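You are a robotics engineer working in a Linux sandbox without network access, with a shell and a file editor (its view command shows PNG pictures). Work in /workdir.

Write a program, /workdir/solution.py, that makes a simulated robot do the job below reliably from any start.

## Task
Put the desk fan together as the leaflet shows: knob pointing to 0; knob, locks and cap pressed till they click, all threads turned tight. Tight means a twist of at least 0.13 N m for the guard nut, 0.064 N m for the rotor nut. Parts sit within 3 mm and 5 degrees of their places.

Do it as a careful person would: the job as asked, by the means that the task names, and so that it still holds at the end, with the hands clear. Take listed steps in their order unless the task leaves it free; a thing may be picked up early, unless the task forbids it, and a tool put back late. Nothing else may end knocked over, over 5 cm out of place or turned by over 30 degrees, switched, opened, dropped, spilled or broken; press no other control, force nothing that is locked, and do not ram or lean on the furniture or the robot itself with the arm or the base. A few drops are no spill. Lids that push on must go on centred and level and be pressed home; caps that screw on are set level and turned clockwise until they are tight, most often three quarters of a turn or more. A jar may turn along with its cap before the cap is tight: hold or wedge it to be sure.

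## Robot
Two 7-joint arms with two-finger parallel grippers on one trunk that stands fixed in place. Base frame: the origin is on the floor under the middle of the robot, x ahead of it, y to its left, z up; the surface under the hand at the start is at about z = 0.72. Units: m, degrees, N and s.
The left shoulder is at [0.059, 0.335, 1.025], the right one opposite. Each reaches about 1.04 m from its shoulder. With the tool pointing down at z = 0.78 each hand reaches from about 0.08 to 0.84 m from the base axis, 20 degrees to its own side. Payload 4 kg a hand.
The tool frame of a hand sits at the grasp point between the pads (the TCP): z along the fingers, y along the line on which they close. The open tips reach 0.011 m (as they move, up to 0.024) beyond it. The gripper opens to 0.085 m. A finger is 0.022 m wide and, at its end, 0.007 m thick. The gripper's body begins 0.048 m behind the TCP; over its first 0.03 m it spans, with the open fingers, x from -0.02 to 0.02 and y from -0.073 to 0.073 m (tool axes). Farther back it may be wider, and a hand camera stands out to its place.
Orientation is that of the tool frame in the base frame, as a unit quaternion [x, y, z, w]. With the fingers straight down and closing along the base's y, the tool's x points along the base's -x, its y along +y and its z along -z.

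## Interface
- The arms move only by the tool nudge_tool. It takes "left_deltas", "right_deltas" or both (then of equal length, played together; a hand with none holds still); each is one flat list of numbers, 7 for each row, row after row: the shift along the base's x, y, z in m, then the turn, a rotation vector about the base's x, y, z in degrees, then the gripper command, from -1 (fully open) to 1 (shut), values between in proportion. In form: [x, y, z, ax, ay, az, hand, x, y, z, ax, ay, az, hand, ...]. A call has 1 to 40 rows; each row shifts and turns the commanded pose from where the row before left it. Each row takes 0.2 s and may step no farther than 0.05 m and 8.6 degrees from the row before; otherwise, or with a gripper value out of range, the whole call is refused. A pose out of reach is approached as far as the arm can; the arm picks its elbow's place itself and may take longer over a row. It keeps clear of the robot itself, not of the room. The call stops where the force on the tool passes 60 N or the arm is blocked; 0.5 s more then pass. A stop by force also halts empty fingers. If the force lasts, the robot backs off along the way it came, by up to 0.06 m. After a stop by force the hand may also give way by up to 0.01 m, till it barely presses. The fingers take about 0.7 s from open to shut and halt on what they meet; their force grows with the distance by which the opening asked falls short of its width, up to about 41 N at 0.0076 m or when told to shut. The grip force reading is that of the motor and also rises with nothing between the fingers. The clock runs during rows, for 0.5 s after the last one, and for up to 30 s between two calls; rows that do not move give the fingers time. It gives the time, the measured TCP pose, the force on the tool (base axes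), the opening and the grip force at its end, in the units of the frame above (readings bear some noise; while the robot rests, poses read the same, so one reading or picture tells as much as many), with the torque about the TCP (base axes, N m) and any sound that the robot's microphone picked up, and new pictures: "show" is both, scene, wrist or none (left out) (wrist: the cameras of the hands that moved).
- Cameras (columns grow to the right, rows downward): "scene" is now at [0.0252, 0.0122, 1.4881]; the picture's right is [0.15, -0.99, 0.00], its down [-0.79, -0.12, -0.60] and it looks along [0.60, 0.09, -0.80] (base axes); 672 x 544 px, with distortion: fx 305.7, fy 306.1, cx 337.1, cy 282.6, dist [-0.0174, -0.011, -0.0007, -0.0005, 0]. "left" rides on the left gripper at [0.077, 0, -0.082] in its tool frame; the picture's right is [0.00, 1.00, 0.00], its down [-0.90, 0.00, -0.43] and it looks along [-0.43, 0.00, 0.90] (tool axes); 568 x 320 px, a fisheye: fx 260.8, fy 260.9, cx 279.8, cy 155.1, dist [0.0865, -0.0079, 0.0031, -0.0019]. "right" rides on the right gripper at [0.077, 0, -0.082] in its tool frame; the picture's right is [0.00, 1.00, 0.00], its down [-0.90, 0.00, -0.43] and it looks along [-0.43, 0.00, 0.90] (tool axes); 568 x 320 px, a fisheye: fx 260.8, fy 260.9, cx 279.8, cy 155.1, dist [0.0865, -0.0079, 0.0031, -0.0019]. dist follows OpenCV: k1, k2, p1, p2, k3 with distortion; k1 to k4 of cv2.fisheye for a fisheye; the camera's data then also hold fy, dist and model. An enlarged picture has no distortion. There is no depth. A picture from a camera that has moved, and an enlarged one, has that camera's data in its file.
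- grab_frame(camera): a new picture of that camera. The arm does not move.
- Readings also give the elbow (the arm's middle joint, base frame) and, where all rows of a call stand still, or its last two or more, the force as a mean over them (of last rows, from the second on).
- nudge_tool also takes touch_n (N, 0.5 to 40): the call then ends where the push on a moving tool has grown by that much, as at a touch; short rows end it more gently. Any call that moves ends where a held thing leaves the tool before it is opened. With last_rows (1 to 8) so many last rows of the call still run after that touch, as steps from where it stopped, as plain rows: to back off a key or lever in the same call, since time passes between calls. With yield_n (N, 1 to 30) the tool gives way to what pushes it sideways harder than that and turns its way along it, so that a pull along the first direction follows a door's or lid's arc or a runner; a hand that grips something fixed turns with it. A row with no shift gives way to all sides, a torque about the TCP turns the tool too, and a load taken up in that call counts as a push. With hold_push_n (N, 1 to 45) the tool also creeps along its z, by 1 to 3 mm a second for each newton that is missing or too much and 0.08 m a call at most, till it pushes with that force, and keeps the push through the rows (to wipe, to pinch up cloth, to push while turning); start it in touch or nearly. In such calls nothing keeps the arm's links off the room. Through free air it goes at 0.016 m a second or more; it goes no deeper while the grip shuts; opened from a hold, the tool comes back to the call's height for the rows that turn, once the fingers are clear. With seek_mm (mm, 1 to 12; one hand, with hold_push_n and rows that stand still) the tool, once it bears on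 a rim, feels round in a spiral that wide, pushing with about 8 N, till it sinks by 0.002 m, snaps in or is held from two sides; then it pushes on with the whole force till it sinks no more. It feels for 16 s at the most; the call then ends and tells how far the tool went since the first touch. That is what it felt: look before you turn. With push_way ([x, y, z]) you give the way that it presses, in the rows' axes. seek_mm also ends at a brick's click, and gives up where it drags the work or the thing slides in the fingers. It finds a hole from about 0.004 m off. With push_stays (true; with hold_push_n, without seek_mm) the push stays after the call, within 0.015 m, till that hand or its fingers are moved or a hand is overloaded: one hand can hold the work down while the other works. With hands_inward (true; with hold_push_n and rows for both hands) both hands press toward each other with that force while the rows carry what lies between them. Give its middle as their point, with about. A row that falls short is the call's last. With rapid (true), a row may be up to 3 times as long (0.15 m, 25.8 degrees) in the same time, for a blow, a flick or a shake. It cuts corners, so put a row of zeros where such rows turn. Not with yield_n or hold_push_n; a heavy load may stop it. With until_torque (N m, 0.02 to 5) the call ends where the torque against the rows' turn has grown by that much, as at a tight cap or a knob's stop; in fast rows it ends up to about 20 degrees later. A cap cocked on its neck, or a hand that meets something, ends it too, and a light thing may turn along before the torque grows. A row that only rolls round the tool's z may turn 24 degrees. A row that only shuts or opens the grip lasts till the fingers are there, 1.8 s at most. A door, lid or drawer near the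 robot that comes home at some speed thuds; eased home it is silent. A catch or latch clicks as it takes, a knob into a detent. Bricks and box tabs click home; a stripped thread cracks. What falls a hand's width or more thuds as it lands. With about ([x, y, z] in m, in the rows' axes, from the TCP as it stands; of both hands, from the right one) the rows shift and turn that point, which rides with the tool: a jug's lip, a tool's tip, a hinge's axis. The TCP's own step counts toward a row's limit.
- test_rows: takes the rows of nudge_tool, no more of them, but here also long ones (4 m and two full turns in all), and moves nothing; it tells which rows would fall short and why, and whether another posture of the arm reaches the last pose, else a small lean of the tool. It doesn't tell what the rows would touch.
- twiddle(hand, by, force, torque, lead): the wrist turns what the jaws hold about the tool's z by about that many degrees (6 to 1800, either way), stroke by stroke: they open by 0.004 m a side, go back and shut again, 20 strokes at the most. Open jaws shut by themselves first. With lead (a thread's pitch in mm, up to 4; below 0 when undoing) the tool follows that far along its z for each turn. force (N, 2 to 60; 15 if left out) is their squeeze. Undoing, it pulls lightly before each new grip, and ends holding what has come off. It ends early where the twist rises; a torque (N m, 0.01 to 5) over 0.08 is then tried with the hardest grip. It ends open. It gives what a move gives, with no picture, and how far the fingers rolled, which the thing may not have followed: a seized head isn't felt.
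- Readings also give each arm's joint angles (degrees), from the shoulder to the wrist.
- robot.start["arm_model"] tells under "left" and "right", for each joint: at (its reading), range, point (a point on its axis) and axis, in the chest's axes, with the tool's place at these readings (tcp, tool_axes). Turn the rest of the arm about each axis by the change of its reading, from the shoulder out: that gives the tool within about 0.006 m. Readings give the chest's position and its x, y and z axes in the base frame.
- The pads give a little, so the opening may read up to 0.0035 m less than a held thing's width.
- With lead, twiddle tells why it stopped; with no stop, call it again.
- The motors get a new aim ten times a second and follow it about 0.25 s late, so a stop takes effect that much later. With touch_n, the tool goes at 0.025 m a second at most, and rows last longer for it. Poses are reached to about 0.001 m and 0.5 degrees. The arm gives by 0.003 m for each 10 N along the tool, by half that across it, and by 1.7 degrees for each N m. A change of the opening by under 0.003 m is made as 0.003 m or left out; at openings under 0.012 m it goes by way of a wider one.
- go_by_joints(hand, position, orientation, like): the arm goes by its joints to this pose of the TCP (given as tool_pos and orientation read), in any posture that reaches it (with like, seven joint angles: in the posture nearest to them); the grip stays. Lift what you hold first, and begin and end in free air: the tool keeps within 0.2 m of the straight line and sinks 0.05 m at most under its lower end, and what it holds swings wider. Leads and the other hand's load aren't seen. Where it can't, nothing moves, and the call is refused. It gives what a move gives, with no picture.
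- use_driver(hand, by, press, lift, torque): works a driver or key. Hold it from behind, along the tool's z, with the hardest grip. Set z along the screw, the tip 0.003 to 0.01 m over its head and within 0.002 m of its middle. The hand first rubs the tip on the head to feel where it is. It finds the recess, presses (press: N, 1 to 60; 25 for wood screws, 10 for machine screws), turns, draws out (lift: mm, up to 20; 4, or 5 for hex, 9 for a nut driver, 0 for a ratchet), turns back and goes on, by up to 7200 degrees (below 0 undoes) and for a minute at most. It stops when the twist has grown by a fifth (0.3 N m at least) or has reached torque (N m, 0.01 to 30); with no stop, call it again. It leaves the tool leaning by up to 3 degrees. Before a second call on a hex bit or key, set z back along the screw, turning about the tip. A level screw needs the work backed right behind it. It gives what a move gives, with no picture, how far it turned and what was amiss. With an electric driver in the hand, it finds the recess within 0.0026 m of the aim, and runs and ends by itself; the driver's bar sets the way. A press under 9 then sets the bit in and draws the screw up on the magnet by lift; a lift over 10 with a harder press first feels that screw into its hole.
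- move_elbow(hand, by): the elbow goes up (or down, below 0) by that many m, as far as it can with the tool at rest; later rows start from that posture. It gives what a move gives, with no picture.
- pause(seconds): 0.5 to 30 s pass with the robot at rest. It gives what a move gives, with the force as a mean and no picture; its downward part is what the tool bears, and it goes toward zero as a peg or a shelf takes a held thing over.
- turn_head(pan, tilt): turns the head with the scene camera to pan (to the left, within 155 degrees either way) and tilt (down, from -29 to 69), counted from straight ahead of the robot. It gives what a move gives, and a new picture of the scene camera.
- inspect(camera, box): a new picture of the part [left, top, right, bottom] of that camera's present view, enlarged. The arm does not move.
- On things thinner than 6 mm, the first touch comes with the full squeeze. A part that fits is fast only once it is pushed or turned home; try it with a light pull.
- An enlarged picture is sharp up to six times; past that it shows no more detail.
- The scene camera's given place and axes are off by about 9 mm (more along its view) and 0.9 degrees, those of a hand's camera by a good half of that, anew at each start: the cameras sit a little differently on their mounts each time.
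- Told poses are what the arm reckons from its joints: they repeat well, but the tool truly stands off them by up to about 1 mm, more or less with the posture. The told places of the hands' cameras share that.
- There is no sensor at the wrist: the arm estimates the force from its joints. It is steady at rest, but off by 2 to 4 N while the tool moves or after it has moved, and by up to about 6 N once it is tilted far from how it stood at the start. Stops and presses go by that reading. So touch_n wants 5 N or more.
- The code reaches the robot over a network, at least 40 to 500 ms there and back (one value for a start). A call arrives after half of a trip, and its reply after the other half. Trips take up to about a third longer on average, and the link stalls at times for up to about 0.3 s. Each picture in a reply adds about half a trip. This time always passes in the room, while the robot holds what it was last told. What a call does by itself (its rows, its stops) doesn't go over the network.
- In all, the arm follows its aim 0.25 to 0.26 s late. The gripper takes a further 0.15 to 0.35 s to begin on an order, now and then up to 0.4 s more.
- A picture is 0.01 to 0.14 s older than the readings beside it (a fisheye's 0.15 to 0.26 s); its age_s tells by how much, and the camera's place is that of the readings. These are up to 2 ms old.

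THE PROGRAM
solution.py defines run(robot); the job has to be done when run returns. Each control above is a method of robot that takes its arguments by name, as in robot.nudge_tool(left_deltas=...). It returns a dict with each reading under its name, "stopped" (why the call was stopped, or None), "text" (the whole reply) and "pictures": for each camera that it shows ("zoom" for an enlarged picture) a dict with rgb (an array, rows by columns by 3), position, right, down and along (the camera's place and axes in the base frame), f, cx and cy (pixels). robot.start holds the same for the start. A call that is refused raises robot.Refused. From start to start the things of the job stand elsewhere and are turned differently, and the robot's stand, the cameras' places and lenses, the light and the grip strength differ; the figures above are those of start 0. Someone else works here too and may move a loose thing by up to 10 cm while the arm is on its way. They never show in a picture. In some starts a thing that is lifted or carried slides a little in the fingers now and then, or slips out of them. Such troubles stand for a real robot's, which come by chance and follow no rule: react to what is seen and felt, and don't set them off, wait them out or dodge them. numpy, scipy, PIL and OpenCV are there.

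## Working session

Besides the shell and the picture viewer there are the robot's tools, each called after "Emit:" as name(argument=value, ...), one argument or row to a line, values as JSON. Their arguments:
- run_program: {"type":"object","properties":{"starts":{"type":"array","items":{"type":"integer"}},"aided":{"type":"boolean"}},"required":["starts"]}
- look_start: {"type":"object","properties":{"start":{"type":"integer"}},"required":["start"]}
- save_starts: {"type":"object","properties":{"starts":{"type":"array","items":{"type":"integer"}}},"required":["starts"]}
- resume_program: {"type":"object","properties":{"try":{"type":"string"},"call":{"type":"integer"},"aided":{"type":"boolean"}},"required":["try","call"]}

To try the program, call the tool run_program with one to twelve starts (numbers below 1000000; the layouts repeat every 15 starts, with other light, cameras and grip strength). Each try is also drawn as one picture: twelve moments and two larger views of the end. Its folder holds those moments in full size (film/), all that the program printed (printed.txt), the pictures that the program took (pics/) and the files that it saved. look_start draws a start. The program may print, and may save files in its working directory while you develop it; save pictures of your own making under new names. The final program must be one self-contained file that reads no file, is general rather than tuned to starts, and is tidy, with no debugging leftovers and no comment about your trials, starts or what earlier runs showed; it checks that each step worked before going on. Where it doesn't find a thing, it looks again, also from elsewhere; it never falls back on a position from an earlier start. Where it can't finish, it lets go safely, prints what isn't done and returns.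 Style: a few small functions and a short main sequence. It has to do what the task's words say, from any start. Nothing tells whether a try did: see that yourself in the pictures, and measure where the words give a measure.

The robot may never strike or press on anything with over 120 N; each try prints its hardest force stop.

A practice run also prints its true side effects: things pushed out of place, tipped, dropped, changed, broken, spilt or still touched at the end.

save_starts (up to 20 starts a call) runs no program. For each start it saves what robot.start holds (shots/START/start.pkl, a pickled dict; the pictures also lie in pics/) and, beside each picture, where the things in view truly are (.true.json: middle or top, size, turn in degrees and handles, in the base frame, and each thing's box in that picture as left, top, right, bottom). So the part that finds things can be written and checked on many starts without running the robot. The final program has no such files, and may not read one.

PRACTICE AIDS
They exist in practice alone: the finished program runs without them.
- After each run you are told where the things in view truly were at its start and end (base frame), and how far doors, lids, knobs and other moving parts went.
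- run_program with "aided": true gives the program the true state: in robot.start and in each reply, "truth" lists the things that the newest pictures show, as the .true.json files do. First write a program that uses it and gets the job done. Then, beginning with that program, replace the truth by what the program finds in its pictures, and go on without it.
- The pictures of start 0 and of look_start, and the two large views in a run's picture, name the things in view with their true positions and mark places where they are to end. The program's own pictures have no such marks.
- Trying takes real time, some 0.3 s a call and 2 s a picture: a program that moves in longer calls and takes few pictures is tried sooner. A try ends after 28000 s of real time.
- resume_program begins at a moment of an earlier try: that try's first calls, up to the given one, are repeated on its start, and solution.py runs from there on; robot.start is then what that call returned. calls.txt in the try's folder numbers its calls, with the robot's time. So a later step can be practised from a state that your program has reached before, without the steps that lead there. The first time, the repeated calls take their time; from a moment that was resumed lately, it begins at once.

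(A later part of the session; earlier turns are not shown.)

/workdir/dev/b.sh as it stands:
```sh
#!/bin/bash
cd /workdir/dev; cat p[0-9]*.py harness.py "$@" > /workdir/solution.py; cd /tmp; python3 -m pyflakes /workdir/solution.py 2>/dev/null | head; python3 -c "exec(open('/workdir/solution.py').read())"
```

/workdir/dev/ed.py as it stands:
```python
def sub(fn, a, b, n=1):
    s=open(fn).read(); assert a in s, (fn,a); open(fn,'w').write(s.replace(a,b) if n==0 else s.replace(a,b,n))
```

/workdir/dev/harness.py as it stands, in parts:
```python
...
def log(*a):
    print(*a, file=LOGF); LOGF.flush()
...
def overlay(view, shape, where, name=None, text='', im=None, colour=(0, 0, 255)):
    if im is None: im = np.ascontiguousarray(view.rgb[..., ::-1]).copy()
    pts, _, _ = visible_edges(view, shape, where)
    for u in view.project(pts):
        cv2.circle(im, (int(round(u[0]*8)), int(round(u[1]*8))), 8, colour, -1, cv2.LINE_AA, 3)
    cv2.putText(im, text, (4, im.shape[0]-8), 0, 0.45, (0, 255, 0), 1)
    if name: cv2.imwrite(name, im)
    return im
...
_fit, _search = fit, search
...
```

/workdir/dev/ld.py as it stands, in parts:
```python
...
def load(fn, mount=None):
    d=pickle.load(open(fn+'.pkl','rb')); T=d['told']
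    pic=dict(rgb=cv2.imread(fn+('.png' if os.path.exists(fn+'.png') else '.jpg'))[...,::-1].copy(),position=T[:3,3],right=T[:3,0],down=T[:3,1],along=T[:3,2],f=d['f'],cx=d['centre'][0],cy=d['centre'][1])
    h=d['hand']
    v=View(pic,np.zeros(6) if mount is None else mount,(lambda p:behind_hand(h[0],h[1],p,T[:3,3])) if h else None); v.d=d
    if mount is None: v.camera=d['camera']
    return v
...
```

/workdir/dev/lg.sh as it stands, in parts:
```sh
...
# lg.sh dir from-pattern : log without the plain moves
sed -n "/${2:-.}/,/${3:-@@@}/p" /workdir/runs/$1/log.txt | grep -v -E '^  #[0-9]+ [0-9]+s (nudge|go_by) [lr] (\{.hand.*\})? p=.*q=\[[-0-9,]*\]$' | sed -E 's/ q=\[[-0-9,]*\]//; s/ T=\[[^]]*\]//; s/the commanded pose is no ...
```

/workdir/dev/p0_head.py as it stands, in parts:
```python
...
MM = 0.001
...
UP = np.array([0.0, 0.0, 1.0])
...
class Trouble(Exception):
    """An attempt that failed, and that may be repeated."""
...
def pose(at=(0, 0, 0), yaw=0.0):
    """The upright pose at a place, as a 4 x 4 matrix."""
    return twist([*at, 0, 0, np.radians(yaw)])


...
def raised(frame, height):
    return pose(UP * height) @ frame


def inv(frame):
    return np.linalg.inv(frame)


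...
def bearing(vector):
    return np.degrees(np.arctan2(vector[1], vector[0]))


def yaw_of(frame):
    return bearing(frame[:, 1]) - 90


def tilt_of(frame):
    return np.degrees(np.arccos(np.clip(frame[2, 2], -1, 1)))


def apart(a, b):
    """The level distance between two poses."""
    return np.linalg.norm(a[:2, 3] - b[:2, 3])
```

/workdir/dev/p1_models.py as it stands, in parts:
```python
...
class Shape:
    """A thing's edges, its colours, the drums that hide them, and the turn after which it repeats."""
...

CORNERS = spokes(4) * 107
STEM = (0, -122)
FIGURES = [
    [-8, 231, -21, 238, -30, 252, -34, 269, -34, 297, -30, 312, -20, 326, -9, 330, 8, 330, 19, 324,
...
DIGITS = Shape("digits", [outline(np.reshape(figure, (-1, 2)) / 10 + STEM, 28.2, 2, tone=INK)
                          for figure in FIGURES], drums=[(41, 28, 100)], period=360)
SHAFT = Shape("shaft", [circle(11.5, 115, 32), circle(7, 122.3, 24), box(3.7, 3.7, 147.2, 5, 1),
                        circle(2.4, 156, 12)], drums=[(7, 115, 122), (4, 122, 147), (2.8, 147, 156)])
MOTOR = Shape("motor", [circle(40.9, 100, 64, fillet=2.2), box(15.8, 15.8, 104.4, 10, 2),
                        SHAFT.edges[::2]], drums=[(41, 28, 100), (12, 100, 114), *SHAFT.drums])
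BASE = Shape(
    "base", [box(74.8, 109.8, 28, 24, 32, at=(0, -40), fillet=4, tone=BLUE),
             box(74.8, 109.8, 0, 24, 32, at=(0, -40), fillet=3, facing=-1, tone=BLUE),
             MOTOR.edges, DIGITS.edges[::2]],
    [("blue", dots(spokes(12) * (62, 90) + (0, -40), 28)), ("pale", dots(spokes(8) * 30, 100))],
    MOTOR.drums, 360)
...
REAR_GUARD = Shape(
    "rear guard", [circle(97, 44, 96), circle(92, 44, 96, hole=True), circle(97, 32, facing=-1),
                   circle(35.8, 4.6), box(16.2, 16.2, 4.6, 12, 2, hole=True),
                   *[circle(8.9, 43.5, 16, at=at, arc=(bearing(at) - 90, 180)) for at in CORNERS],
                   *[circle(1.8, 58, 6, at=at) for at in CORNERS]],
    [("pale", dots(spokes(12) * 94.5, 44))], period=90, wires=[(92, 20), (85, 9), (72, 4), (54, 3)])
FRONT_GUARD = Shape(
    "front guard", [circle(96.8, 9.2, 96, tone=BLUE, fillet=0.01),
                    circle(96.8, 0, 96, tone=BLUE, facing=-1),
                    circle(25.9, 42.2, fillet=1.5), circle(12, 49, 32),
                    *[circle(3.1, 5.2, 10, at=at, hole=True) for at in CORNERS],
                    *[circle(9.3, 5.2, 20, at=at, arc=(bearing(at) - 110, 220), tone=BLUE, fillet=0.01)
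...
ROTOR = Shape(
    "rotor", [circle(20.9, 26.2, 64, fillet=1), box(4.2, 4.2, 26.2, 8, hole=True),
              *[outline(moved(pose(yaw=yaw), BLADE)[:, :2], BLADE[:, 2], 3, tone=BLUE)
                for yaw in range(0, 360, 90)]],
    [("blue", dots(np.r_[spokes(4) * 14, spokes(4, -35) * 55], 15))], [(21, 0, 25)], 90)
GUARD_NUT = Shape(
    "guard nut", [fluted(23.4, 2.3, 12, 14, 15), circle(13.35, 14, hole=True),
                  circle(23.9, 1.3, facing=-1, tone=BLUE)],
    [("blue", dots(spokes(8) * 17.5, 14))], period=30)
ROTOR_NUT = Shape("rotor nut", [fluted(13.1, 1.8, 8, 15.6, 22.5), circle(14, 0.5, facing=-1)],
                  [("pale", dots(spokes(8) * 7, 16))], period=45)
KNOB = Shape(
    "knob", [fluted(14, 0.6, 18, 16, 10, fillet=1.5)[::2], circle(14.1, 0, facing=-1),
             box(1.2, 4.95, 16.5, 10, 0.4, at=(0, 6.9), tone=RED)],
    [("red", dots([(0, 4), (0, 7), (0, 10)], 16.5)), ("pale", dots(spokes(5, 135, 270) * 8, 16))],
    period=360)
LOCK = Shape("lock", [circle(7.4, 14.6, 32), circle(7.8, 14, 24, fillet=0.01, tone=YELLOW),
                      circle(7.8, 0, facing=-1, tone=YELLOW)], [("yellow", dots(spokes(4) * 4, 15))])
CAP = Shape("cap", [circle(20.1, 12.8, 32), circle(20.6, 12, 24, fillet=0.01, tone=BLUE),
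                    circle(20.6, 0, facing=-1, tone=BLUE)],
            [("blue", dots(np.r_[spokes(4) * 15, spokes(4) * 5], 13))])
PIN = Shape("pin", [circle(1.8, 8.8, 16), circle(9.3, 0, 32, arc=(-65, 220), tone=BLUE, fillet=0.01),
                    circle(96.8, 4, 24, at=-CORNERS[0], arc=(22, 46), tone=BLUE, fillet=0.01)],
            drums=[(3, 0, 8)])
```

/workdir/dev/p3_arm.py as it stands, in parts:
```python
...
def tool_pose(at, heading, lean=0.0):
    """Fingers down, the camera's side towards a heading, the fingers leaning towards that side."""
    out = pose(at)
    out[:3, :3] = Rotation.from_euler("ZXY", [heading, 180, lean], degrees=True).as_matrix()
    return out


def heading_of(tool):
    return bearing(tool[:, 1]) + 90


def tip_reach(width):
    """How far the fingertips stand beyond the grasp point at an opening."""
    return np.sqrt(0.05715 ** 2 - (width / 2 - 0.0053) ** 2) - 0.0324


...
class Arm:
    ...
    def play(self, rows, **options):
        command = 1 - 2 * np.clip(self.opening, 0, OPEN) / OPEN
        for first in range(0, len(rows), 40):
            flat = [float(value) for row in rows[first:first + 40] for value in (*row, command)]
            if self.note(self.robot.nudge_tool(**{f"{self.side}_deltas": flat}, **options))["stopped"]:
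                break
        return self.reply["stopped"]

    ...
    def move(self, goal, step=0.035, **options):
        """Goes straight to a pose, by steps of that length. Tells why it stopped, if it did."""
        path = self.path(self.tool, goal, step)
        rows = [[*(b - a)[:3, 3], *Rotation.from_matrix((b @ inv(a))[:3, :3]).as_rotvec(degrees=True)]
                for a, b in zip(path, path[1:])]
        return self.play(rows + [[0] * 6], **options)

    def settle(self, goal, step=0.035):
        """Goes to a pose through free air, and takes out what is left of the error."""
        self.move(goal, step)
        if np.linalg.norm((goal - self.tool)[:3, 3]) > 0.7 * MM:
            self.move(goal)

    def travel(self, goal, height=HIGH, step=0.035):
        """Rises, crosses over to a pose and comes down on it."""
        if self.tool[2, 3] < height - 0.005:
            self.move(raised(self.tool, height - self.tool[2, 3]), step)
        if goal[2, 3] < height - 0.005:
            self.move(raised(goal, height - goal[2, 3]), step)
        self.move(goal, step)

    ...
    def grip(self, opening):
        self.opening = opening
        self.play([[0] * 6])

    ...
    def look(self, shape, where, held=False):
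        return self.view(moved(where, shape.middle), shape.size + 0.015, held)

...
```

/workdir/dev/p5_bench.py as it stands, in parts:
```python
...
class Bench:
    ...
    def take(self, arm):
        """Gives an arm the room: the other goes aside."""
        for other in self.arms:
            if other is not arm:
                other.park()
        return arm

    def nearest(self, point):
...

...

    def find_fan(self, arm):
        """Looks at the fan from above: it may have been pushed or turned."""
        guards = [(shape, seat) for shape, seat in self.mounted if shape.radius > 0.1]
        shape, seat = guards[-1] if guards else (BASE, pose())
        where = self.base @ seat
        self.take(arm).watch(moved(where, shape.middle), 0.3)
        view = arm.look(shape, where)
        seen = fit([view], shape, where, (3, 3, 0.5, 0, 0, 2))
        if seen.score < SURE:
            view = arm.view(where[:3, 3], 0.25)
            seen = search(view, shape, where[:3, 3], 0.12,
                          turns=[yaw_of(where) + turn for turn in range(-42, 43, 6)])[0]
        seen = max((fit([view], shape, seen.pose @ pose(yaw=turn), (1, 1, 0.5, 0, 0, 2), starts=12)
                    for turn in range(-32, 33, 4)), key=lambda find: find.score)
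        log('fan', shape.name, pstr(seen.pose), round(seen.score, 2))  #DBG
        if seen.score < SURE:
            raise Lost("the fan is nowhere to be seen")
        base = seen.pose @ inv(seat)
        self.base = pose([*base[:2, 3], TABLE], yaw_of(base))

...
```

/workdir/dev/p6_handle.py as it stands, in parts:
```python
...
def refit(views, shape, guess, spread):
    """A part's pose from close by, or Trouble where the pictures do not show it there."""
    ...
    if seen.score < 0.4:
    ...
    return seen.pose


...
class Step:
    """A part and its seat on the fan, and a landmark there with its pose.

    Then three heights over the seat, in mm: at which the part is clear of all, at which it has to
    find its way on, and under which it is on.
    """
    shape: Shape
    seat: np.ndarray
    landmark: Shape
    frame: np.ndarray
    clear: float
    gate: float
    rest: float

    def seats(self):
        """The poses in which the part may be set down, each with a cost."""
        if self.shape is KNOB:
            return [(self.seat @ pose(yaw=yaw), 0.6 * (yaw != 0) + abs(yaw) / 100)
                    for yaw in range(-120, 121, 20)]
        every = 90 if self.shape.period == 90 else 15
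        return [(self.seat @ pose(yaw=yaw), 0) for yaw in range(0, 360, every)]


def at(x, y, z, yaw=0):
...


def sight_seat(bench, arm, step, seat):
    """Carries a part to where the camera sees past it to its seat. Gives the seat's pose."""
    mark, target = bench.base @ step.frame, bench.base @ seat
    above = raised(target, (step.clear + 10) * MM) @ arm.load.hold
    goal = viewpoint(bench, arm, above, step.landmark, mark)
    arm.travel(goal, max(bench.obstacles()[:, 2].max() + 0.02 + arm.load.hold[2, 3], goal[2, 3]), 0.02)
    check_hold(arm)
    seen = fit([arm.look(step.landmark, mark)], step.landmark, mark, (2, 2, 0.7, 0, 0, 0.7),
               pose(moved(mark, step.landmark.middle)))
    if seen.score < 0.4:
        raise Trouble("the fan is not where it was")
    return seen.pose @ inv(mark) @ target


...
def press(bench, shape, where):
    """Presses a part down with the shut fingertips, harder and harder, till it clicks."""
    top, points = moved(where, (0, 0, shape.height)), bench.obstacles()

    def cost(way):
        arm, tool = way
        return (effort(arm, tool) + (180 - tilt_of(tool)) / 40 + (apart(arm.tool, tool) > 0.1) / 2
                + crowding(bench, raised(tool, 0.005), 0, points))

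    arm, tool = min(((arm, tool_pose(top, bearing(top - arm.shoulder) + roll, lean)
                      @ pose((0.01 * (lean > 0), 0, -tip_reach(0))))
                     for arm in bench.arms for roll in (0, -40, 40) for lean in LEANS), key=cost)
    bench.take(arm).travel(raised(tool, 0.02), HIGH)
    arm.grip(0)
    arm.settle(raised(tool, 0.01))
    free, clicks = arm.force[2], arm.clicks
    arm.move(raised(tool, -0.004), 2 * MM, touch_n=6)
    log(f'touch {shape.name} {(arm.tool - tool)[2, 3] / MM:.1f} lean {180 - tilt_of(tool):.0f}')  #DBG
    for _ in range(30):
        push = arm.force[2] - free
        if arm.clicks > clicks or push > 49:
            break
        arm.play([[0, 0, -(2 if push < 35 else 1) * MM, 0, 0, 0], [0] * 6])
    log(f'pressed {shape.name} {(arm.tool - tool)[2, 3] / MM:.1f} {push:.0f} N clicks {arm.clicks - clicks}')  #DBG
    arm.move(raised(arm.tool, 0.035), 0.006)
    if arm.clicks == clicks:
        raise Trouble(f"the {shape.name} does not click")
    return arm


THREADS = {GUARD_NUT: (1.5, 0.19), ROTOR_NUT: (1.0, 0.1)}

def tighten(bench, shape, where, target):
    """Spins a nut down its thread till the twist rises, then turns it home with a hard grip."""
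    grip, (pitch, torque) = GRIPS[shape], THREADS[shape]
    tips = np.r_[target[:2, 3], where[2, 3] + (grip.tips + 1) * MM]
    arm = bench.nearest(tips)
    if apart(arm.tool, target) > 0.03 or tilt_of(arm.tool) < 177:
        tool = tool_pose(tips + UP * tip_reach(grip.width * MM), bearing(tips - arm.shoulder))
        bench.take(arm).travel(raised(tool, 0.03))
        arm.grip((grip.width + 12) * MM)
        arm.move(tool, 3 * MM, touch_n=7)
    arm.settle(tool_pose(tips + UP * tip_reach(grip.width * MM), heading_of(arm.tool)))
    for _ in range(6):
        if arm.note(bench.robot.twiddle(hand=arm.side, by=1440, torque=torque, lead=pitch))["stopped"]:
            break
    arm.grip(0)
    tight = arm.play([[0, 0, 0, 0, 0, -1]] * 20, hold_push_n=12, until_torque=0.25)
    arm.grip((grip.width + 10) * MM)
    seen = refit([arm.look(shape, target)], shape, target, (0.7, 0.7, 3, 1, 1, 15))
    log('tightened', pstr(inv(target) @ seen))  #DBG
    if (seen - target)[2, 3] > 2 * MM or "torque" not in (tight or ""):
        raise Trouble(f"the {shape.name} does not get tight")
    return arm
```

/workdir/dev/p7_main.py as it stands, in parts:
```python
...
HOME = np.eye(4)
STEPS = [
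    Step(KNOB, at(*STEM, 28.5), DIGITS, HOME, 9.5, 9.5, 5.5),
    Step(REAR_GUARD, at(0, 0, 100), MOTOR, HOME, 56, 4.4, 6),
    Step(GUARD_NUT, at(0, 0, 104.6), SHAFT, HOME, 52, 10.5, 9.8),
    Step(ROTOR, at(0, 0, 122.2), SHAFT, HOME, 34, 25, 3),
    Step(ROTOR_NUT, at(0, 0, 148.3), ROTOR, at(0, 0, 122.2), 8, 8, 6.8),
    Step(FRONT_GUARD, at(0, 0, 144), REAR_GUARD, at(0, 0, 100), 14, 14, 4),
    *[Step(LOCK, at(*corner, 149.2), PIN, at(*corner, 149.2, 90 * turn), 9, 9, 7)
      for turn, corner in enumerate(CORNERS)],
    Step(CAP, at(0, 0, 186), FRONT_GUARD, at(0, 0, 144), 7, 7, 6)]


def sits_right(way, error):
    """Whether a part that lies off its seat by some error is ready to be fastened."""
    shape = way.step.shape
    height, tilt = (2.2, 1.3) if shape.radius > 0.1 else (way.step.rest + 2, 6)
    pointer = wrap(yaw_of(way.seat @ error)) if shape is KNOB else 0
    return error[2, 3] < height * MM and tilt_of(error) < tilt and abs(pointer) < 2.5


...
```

View /workdir/runs/022_start20/film.png

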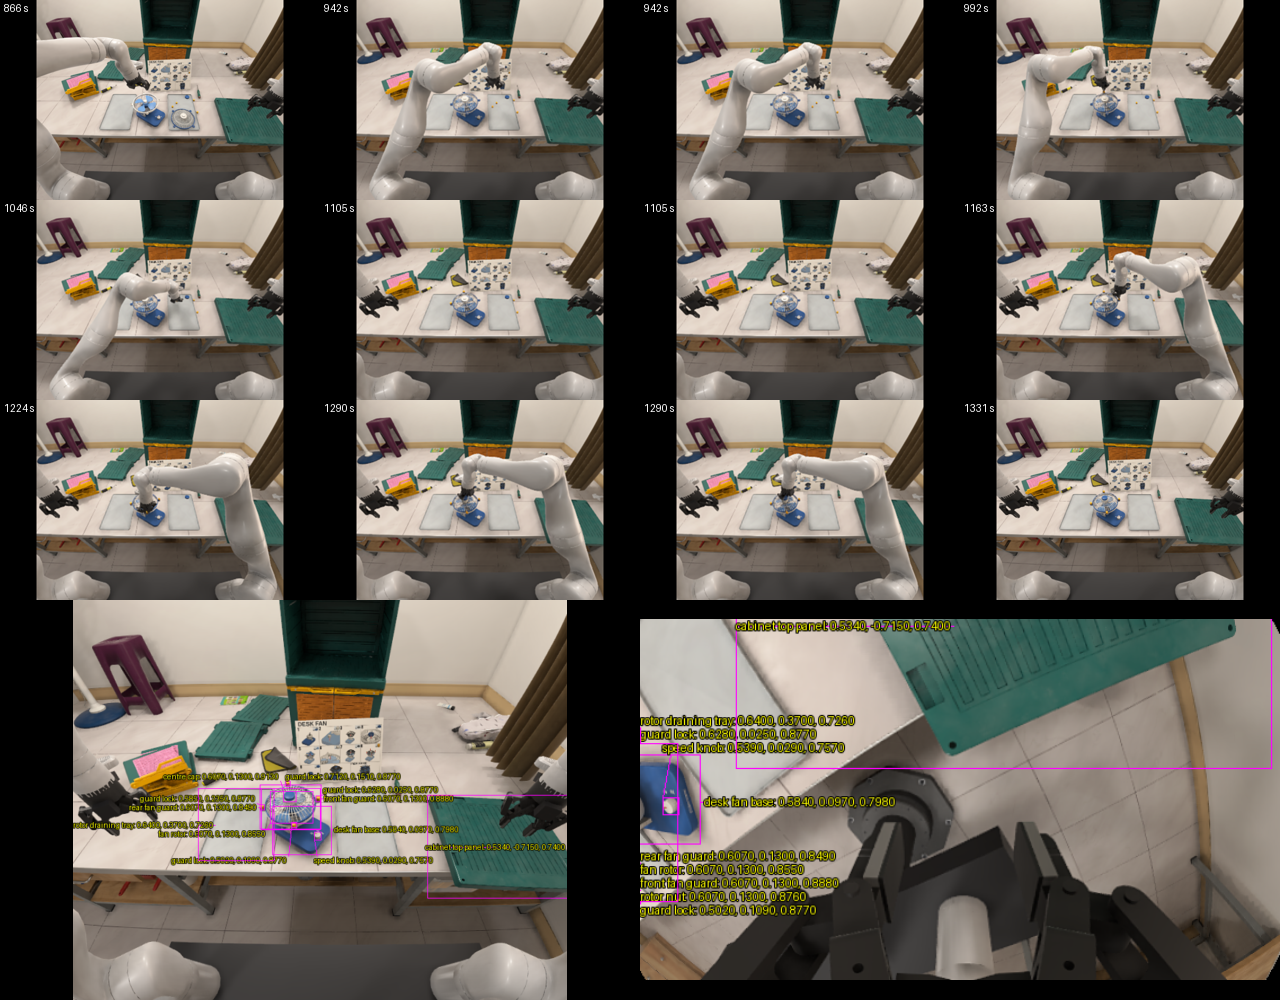

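```bash
cd /workdir/runs/022_start20; grep -E "^  #(41[3-9]|42[0-9]|43[0-9]|44[0-9]|48[4-9]|49[0-4]) " log.txt | sed -E 's/ q=\[[-0-9,]*\]//; s/np.float64//g' | cut -c1-150; ls f04[0-5]*.jpg | tr '\n' ' '
```

```text
  #413 1135s nudge r  p=[624.3,11.2,917.4] h=71.9 F=[0.3,1.0,-2.5] T=[0.04,-0.03,-0.01] w=14.8 g=44.3
  #414 1137s nudge r {'touch_n': 6} p=[624.8,12.2,912.0] h=71.4 F=[0.8,0.4,-2.0] T=[0.05,0.04,0.06] w=14.8 g=44.5
  #416 1139s nudge r {'touch_n': 6} p=[624.5,12.1,909.8] h=71.4 F=[0.5,0.4,-2.2] T=[0.07,0.04,0.09] w=14.8 g=44.7
  #417 1141s nudge r {'touch_n': 6} p=[624.5,11.8,900.9] h=72.1 F=[0.4,0.3,-0.7] T=[0.02,0.22,0.14] w=14.8 g=44.7 stopped in row 8 (right hand): the f
  #419 1143s nudge r  p=[624.5,11.9,900.8] h=72.1 F=[0.6,0.6,-1.6] T=[0.01,0.23,0.12] w=21.5 g=0.1
  #422 1145s nudge r  p=[624.3,11.7,970.5] h=72.1 F=[0.4,1.6,-2.7] T=[-0.17,0.06,-0.04] w=21.5 g=0.1
  #423 1148s nudge r  p=[633.1,27.6,968.8] h=32.3 F=[1.2,0.3,-2.1] T=[-0.07,0.01,0.14] w=21.5 g=0.1
  #424 1149s nudge r  p=[633.2,26.1,932.5] h=32.3 F=[1.3,1.8,-2.9] T=[-0.26,0.2,-0.01] w=21.5 g=0.1
  #425 1150s nudge r  p=[633.2,26.2,932.7] h=32.3 F=[1.1,1.7,-2.8] T=[-0.27,0.18,-0.01] w=0.0 g=35.9
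  #426 1151s nudge r  p=[632.6,26.8,922.4] h=32.3 F=[0.9,0.2,-3.6] T=[-0.11,0.25,-0.06] w=0.0 g=36.2
  #427 1154s nudge r {'touch_n': 6} p=[634.5,27.6,911.6] h=32.3 F=[-0.9,0.2,1.4] T=[-0.19,0.19,-0.04] w=0.0 g=34.6
  #428 1155s nudge r  p=[634.4,27.5,911.5] h=32.3 F=[-0.1,0.2,3.6] T=[-0.19,0.21,-0.03] w=0.0 g=34.4
  #429 1156s nudge r  p=[634.7,27.5,911.4] h=31.7 F=[-1.0,-0.9,5.7] T=[-0.15,0.23,0.0] w=0.0 g=35.1
  #430 1157s nudge r  p=[634.7,27.4,911.3] h=31.7 F=[-1.5,-1.3,8.4] T=[-0.16,0.3,0.02] w=0.0 g=34.7
  #431 1158s nudge r  p=[634.8,27.4,911.2] h=31.7 F=[-2.4,-1.8,10.7] T=[-0.19,0.33,0.02] w=0.0 g=35.2
  #432 1160s nudge r  p=[634.8,27.7,910.7] h=31.7 F=[-2.7,-1.8,12.9] T=[-0.19,0.33,0.01] w=0.0 g=35.4
  #433 1161s nudge r  p=[635.3,27.9,910.4] h=31.8 F=[-2.4,-0.8,14.8] T=[-0.18,0.31,0.0] w=0.0 g=35.0
  #434 1162s nudge r  p=[635.3,27.8,910.3] h=31.7 F=[-1.9,-1.1,16.2] T=[-0.18,0.33,0.01] w=0.0 g=34.8
  #435 1163s nudge r  p=[635.3,27.8,910.3] h=31.7 F=[-2.6,-1.5,18.8] T=[-0.2,0.37,0.01] w=0.0 g=35.1
  #436 1164s nudge r  p=[635.3,27.8,910.3] h=31.7 F=[-3.4,-2.2,21.2] T=[-0.21,0.4,0.0] w=0.0 g=34.7
  #437 1166s nudge r  p=[635.3,27.8,910.2] h=31.7 F=[-4.3,-2.6,23.5] T=[-0.26,0.43,0.0] w=0.0 g=35.0
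  #438 1167s nudge r  p=[635.3,27.7,910.2] h=31.7 F=[-5.2,-3.3,26.0] T=[-0.26,0.47,0.02] w=0.0 g=34.7
  #439 1168s nudge r  p=[635.3,27.6,910.1] h=31.9 F=[-6.0,-3.8,28.5] T=[-0.3,0.51,0.01] w=0.0 g=35.4
  #440 1169s nudge r  p=[635.7,27.4,910.0] h=31.9 F=[-7.3,-5.5,30.9] T=[-0.32,0.53,0.05] w=0.0 g=35.3
  #441 1170s nudge r  p=[636.3,26.9,910.2] h=31.8 F=[-7.5,-6.2,33.4] T=[-0.38,0.6,0.04] w=0.0 g=35.1
  #442 1171s nudge r  p=[636.2,26.9,910.2] h=31.7 F=[-7.3,-6.0,34.3] T=[-0.39,0.59,0.01] w=0.0 g=35.0
  #443 1172s nudge r  p=[637.2,26.4,910.1] h=31.8 F=[-7.6,-6.6,35.4] T=[-0.46,0.57,0.02] w=0.0 g=34.2
  #444 1174s nudge r  p=[636.9,26.5,910.1] h=31.7 F=[-7.3,-6.3,36.2] T=[-0.47,0.57,0.02] w=0.0 g=35.5
  #445 1175s nudge r  p=[637.0,26.5,910.1] h=31.7 F=[-7.8,-7.0,37.8] T=[-0.5,0.57,0.0] w=0.0 g=34.9
  #446 1176s nudge r  p=[638.0,25.8,909.9] h=31.7 F=[-7.7,-7.5,39.1] T=[-0.53,0.54,0.01] w=0.0 g=34.8
  #447 1177s nudge r  p=[638.5,25.5,909.9] h=31.7 F=[-7.2,-7.8,39.6] T=[-0.57,0.6,0.03] w=0.0 g=34.5
  #448 1178s nudge r  p=[638.5,25.0,909.4] h=31.7 F=[-6.9,-8.1,40.8] T=[-0.61,0.69,0.02] w=0.0 g=34.2 heard: snap
  #449 1180s nudge r  p=[634.7,27.4,910.3] h=31.7 F=[2.7,1.7,1.8] T=[-0.31,0.41,-0.02] w=0.0 g=35.1
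  #484 1238s nudge r  p=[502.3,108.4,910.0] h=45.0 F=[0.3,-0.2,0.6] T=[-0.08,0.09,0.03] w=0.0 g=35.0
  #485 1239s nudge r  p=[502.3,108.4,909.9] h=45.0 F=[-0.6,-1.0,3.6] T=[-0.1,0.09,0.03] w=0.0 g=34.6
  #486 1240s nudge r  p=[502.3,108.4,909.8] h=45.0 F=[-1.3,-1.9,6.1] T=[-0.12,0.09,0.04] w=0.0 g=35.2
  #487 1241s nudge r  p=[502.3,108.4,909.7] h=45.0 F=[-1.9,-2.6,8.8] T=[-0.15,0.12,0.04] w=0.0 g=35.4
  #488 1242s nudge r  p=[502.3,108.4,909.7] h=45.0 F=[-2.7,-3.5,11.5] T=[-0.16,0.13,0.03] w=0.0 g=34.5
  #489 1244s nudge r  p=[502.3,108.4,909.6] h=44.9 F=[-3.4,-4.1,14.3] T=[-0.2,0.15,0.05] w=0.0 g=34.9
  #490 1245s nudge r  p=[502.3,108.4,909.5] h=44.9 F=[-3.9,-4.9,16.9] T=[-0.22,0.19,0.05] w=0.0 g=34.9
  #491 1246s nudge r  p=[502.3,108.5,909.5] h=44.9 F=[-4.5,-5.5,19.7] T=[-0.24,0.21,0.05] w=0.0 g=34.8
  #492 1247s nudge r  p=[502.2,108.5,909.5] h=44.9 F=[-4.8,-5.9,21.1] T=[-0.24,0.22,0.05] w=0.0 g=34.4
  #493 1248s nudge r  p=[502.1,108.2,908.5] h=44.9 F=[-5.6,-6.5,22.2] T=[-0.26,0.2,0.07] w=0.0 g=35.0 heard: snap
  #494 1250s nudge r  p=[502.8,108.6,925.3] h=45.0 F=[1.3,1.1,-2.3] T=[-0.24,0.07,-0.08] w=0.0 g=36.0
f0400_44_lock.jpg f0404_45_lock.jpg f0407_46_lock.jpg f0407_47_lock.jpg f0407_48_lock.jpg f0411_49_lock.jpg f0411_50_lock.jpg f0412_51_pin.jpg f0415_52_lock.jpg f0415_53_lock.jpg f0418_54_lock.jpg f0418_55_lock.jpg f0420_56_lock.jpg f0452_57_frontguard.jpg f0456_58_lock.jpg 
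```

```bash
cd /workdir/dev; python3 - <<'E'
from ed import sub
f='p6_handle.py'
s=open(f).read()
i=s.index("    free, clicks = arm.force[2], arm.clicks"); j=s.index("THREADS = ")
s=s[:i]+'''    free, clicks, sunk = arm.force, arm.clicks, np.zeros(3)
    arm.move(raised(tool, -0.004), 2 * MM, touch_n=6)
    log(f'touch {shape.name} {(arm.tool - tool)[2, 3] / MM:.1f} lean {180 - tilt_of(tool):.0f}')  #DBG
    for _ in range(24):
        push = arm.force - free
        if arm.clicks > clicks or push[2] > 51 or apart(arm.tool, tool) > 6 * MM:
            break
        step = np.r_[0.4 * push[:2], -3 if push[2] < 40 else -2] * MM
        arm.play([[*step, 0, 0, 0], [0] * 6])
        sunk += step
    log(f'pressed {shape.name} {((arm.tool - tool)[:3, 3] / MM).round(1)} {push.round(0)} N clicks {arm.clicks - clicks}')  #DBG
    arm.play([[*-sunk / 6, 0, 0, 0]] * 6 + [[*UP * 0.008, 0, 0, 0]] * 4)
    if arm.clicks == clicks:
        raise Trouble(f"the {shape.name} does not click")
    return arm


'''+s[j:]
s=s.replace('''    """Presses a part down with the shut fingertips, harder and harder, till it clicks."""''','''    """Presses a part down with the shut fingertips, harder and harder, till it clicks.

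    The hand gives way to the side meanwhile, so that it does not tip the fan.
    """''')
i=s.index("    tips = np.r_[target[:2, 3], where[2, 3]"); j=s.index("    for _ in range(6):\n        if arm.note")
s=s[:i]+'''    reach = (grip.tips + 1) * MM + tip_reach(grip.width * MM)
    arm = bench.nearest(target[:3, 3])
    if apart(arm.tool, target) > 0.03 or tilt_of(arm.tool) < 177:
        tool = tool_pose(where[:3, 3] + UP * reach, bearing(target[:3, 3] - arm.shoulder))
        bench.take(arm).travel(raised(tool, 0.025))
        arm.grip((grip.width + 12) * MM)
        where = refit([arm.look(shape, where)], shape, where, (0.7, 0.7, 4, 1, 1, 15))
        arm.move(tool_pose(where[:3, 3] + UP * reach, heading_of(tool)), 3 * MM, touch_n=7)
    arm.settle(tool_pose([*target[:2, 3], where[2, 3] + reach], heading_of(arm.tool)))
'''+s[j:]
open(f,'w').write(s)
f='p5_bench.py'
sub(f,'''    def find_fan(self, arm):
        """Looks at the fan from above: it may have been pushed or turned."""
        guards = [(shape, seat) for shape, seat in self.mounted if shape.radius > 0.1]
        shape, seat = guards[-1] if guards else (BASE, pose())
''','''    def outside(self):
        """The shape that the fan now shows from above, and its pose on the base."""
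        shape, frame = BASE, pose()
        for part, seat in self.mounted:
            if part in (REAR_GUARD, FRONT_GUARD):
                shape, frame = part, seat
            elif part in (LOCK, CAP):
                shape = shape.under(part, (inv(frame) @ seat)[:3, 3])
        return shape, frame

    def find_fan(self, arm):
        """Looks at the fan from above: it may have been pushed or turned."""
        shape, seat = self.outside()
''')
f='p1_models.py'
sub(f,'''

CORNERS = ''','''
    def under(self, part, point):
        """This shape with a round part standing on it."""
        shown = np.linalg.norm(self.edges[:, :2] - point[:2], axis=1) > part.radius + 2 * MM
        return Shape(self.name, [self.edges[shown], part.edges + np.r_[point, np.zeros(10)]],
                     period=self.period)


CORNERS = ''')
E
./b.sh; cd /tmp; cat > t.py <<'E'
exec(open('/workdir/dev/ld.py').read())
import glob
print(sorted(glob.glob('/workdir/runs/022_start20/v05*.png'))[-4:])
v=load('/workdir/runs/022_start20/v0541'); g=pose((.607,.130,.864),57)
sh=FRONT_GUARD
for c in CORNERS: sh=sh.under(LOCK,np.r_[c,5.2]*MM)
sh=sh.under(CAP,np.r_[0,0,42]*MM)
for turn in range(-12,13,4):
    f=_fit([v],sh,g@pose(yaw=turn),(1,1,0.5,0,0,2),starts=12); print(turn,round(f.score,2),round(yaw_of(f.pose),1),end=' | ')
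overlay(v,sh,_fit([v],sh,g,(1,1,0.5,0,0,2)).pose,'/tmp/m.png')
E
python3 t.py
```

```text
['/workdir/runs/022_start20/v0521.png', '/workdir/runs/022_start20/v0522.png', '/workdir/runs/022_start20/v0541.png', '/workdir/runs/022_start20/v0542.png']
-12 0.4 48.2 | -8 0.4 48.7 | -4 0.73 56.6 | 0 0.73 56.6 | 4 0.73 56.6 | 8 0.4 65.1 | 12 0.4 66.4 | 
```

View /tmp/m.png

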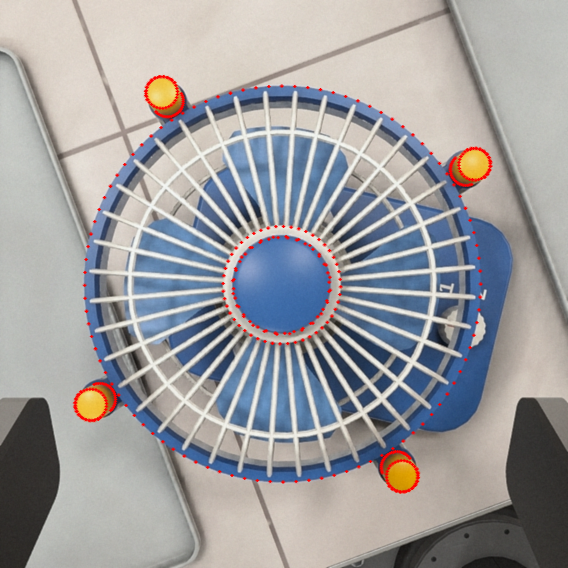

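```bash
cd /workdir/dev; python3 - <<'E'
from ed import sub
f='p6_handle.py'
sub(f,'''    mark, target = bench.base @ step.frame, bench.base @ seat
''','''    landmark, frame = step.landmark or bench.outside()
    mark, target = bench.base @ frame, bench.base @ seat
''')
sub(f,'step.landmark, mark','landmark, mark',0)
sub(f,'step.landmark.middle','landmark.middle')
sub(f,'''    """A part and its seat on the fan, and a landmark there with its pose.

    Then three heights over the seat, in mm: at which the part is clear of all, at which it has to
    find its way on, and under which it is on.
    """''','''    """A part, its seat on the fan, and the shape and pose of a landmark there.

    The heights over the seat, in mm, are those at which the part is clear of the fan, at which it
    has to find its way on, and under which it is on.
    """''')
sub(f,'''    landmark: Shape
    frame: np.ndarray
    clear: float
    gate: float
    rest: float
''','''    clear: float
    gate: float
    rest: float
    landmark: tuple = None
''')
s=open('p7_main.py').read()
i=s.index('HOME = '); j=s.index('def sits_right')
s=s[:i]+'''STEPS = [
    Step(KNOB, at(*STEM, 28.5), 9.5, 9.5, 5.5, (DIGITS, pose())),
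    Step(REAR_GUARD, at(0, 0, 100), 56, 4.4, 6, (MOTOR, pose())),
    Step(GUARD_NUT, at(0, 0, 104.6), 52, 10.5, 9.8, (SHAFT, pose())),
    Step(ROTOR, at(0, 0, 122.2), 34, 25, 3, (SHAFT, pose())),
    Step(ROTOR_NUT, at(0, 0, 148.3), 8, 8, 6.8, (ROTOR, at(0, 0, 122.2))),
    Step(FRONT_GUARD, at(0, 0, 144), 14, 14, 4),
    *[Step(LOCK, at(*corner, 149.2), 9, 9, 5, (PIN, at(*corner, 149.2, 90 * turn)))
      for turn, corner in enumerate(CORNERS)],
    Step(CAP, at(0, 0, 186), 7, 7, 4)]


'''+s[j:]
open('p7_main.py','w').write(s)
E
./b.sh
```

```text
(no output)
```

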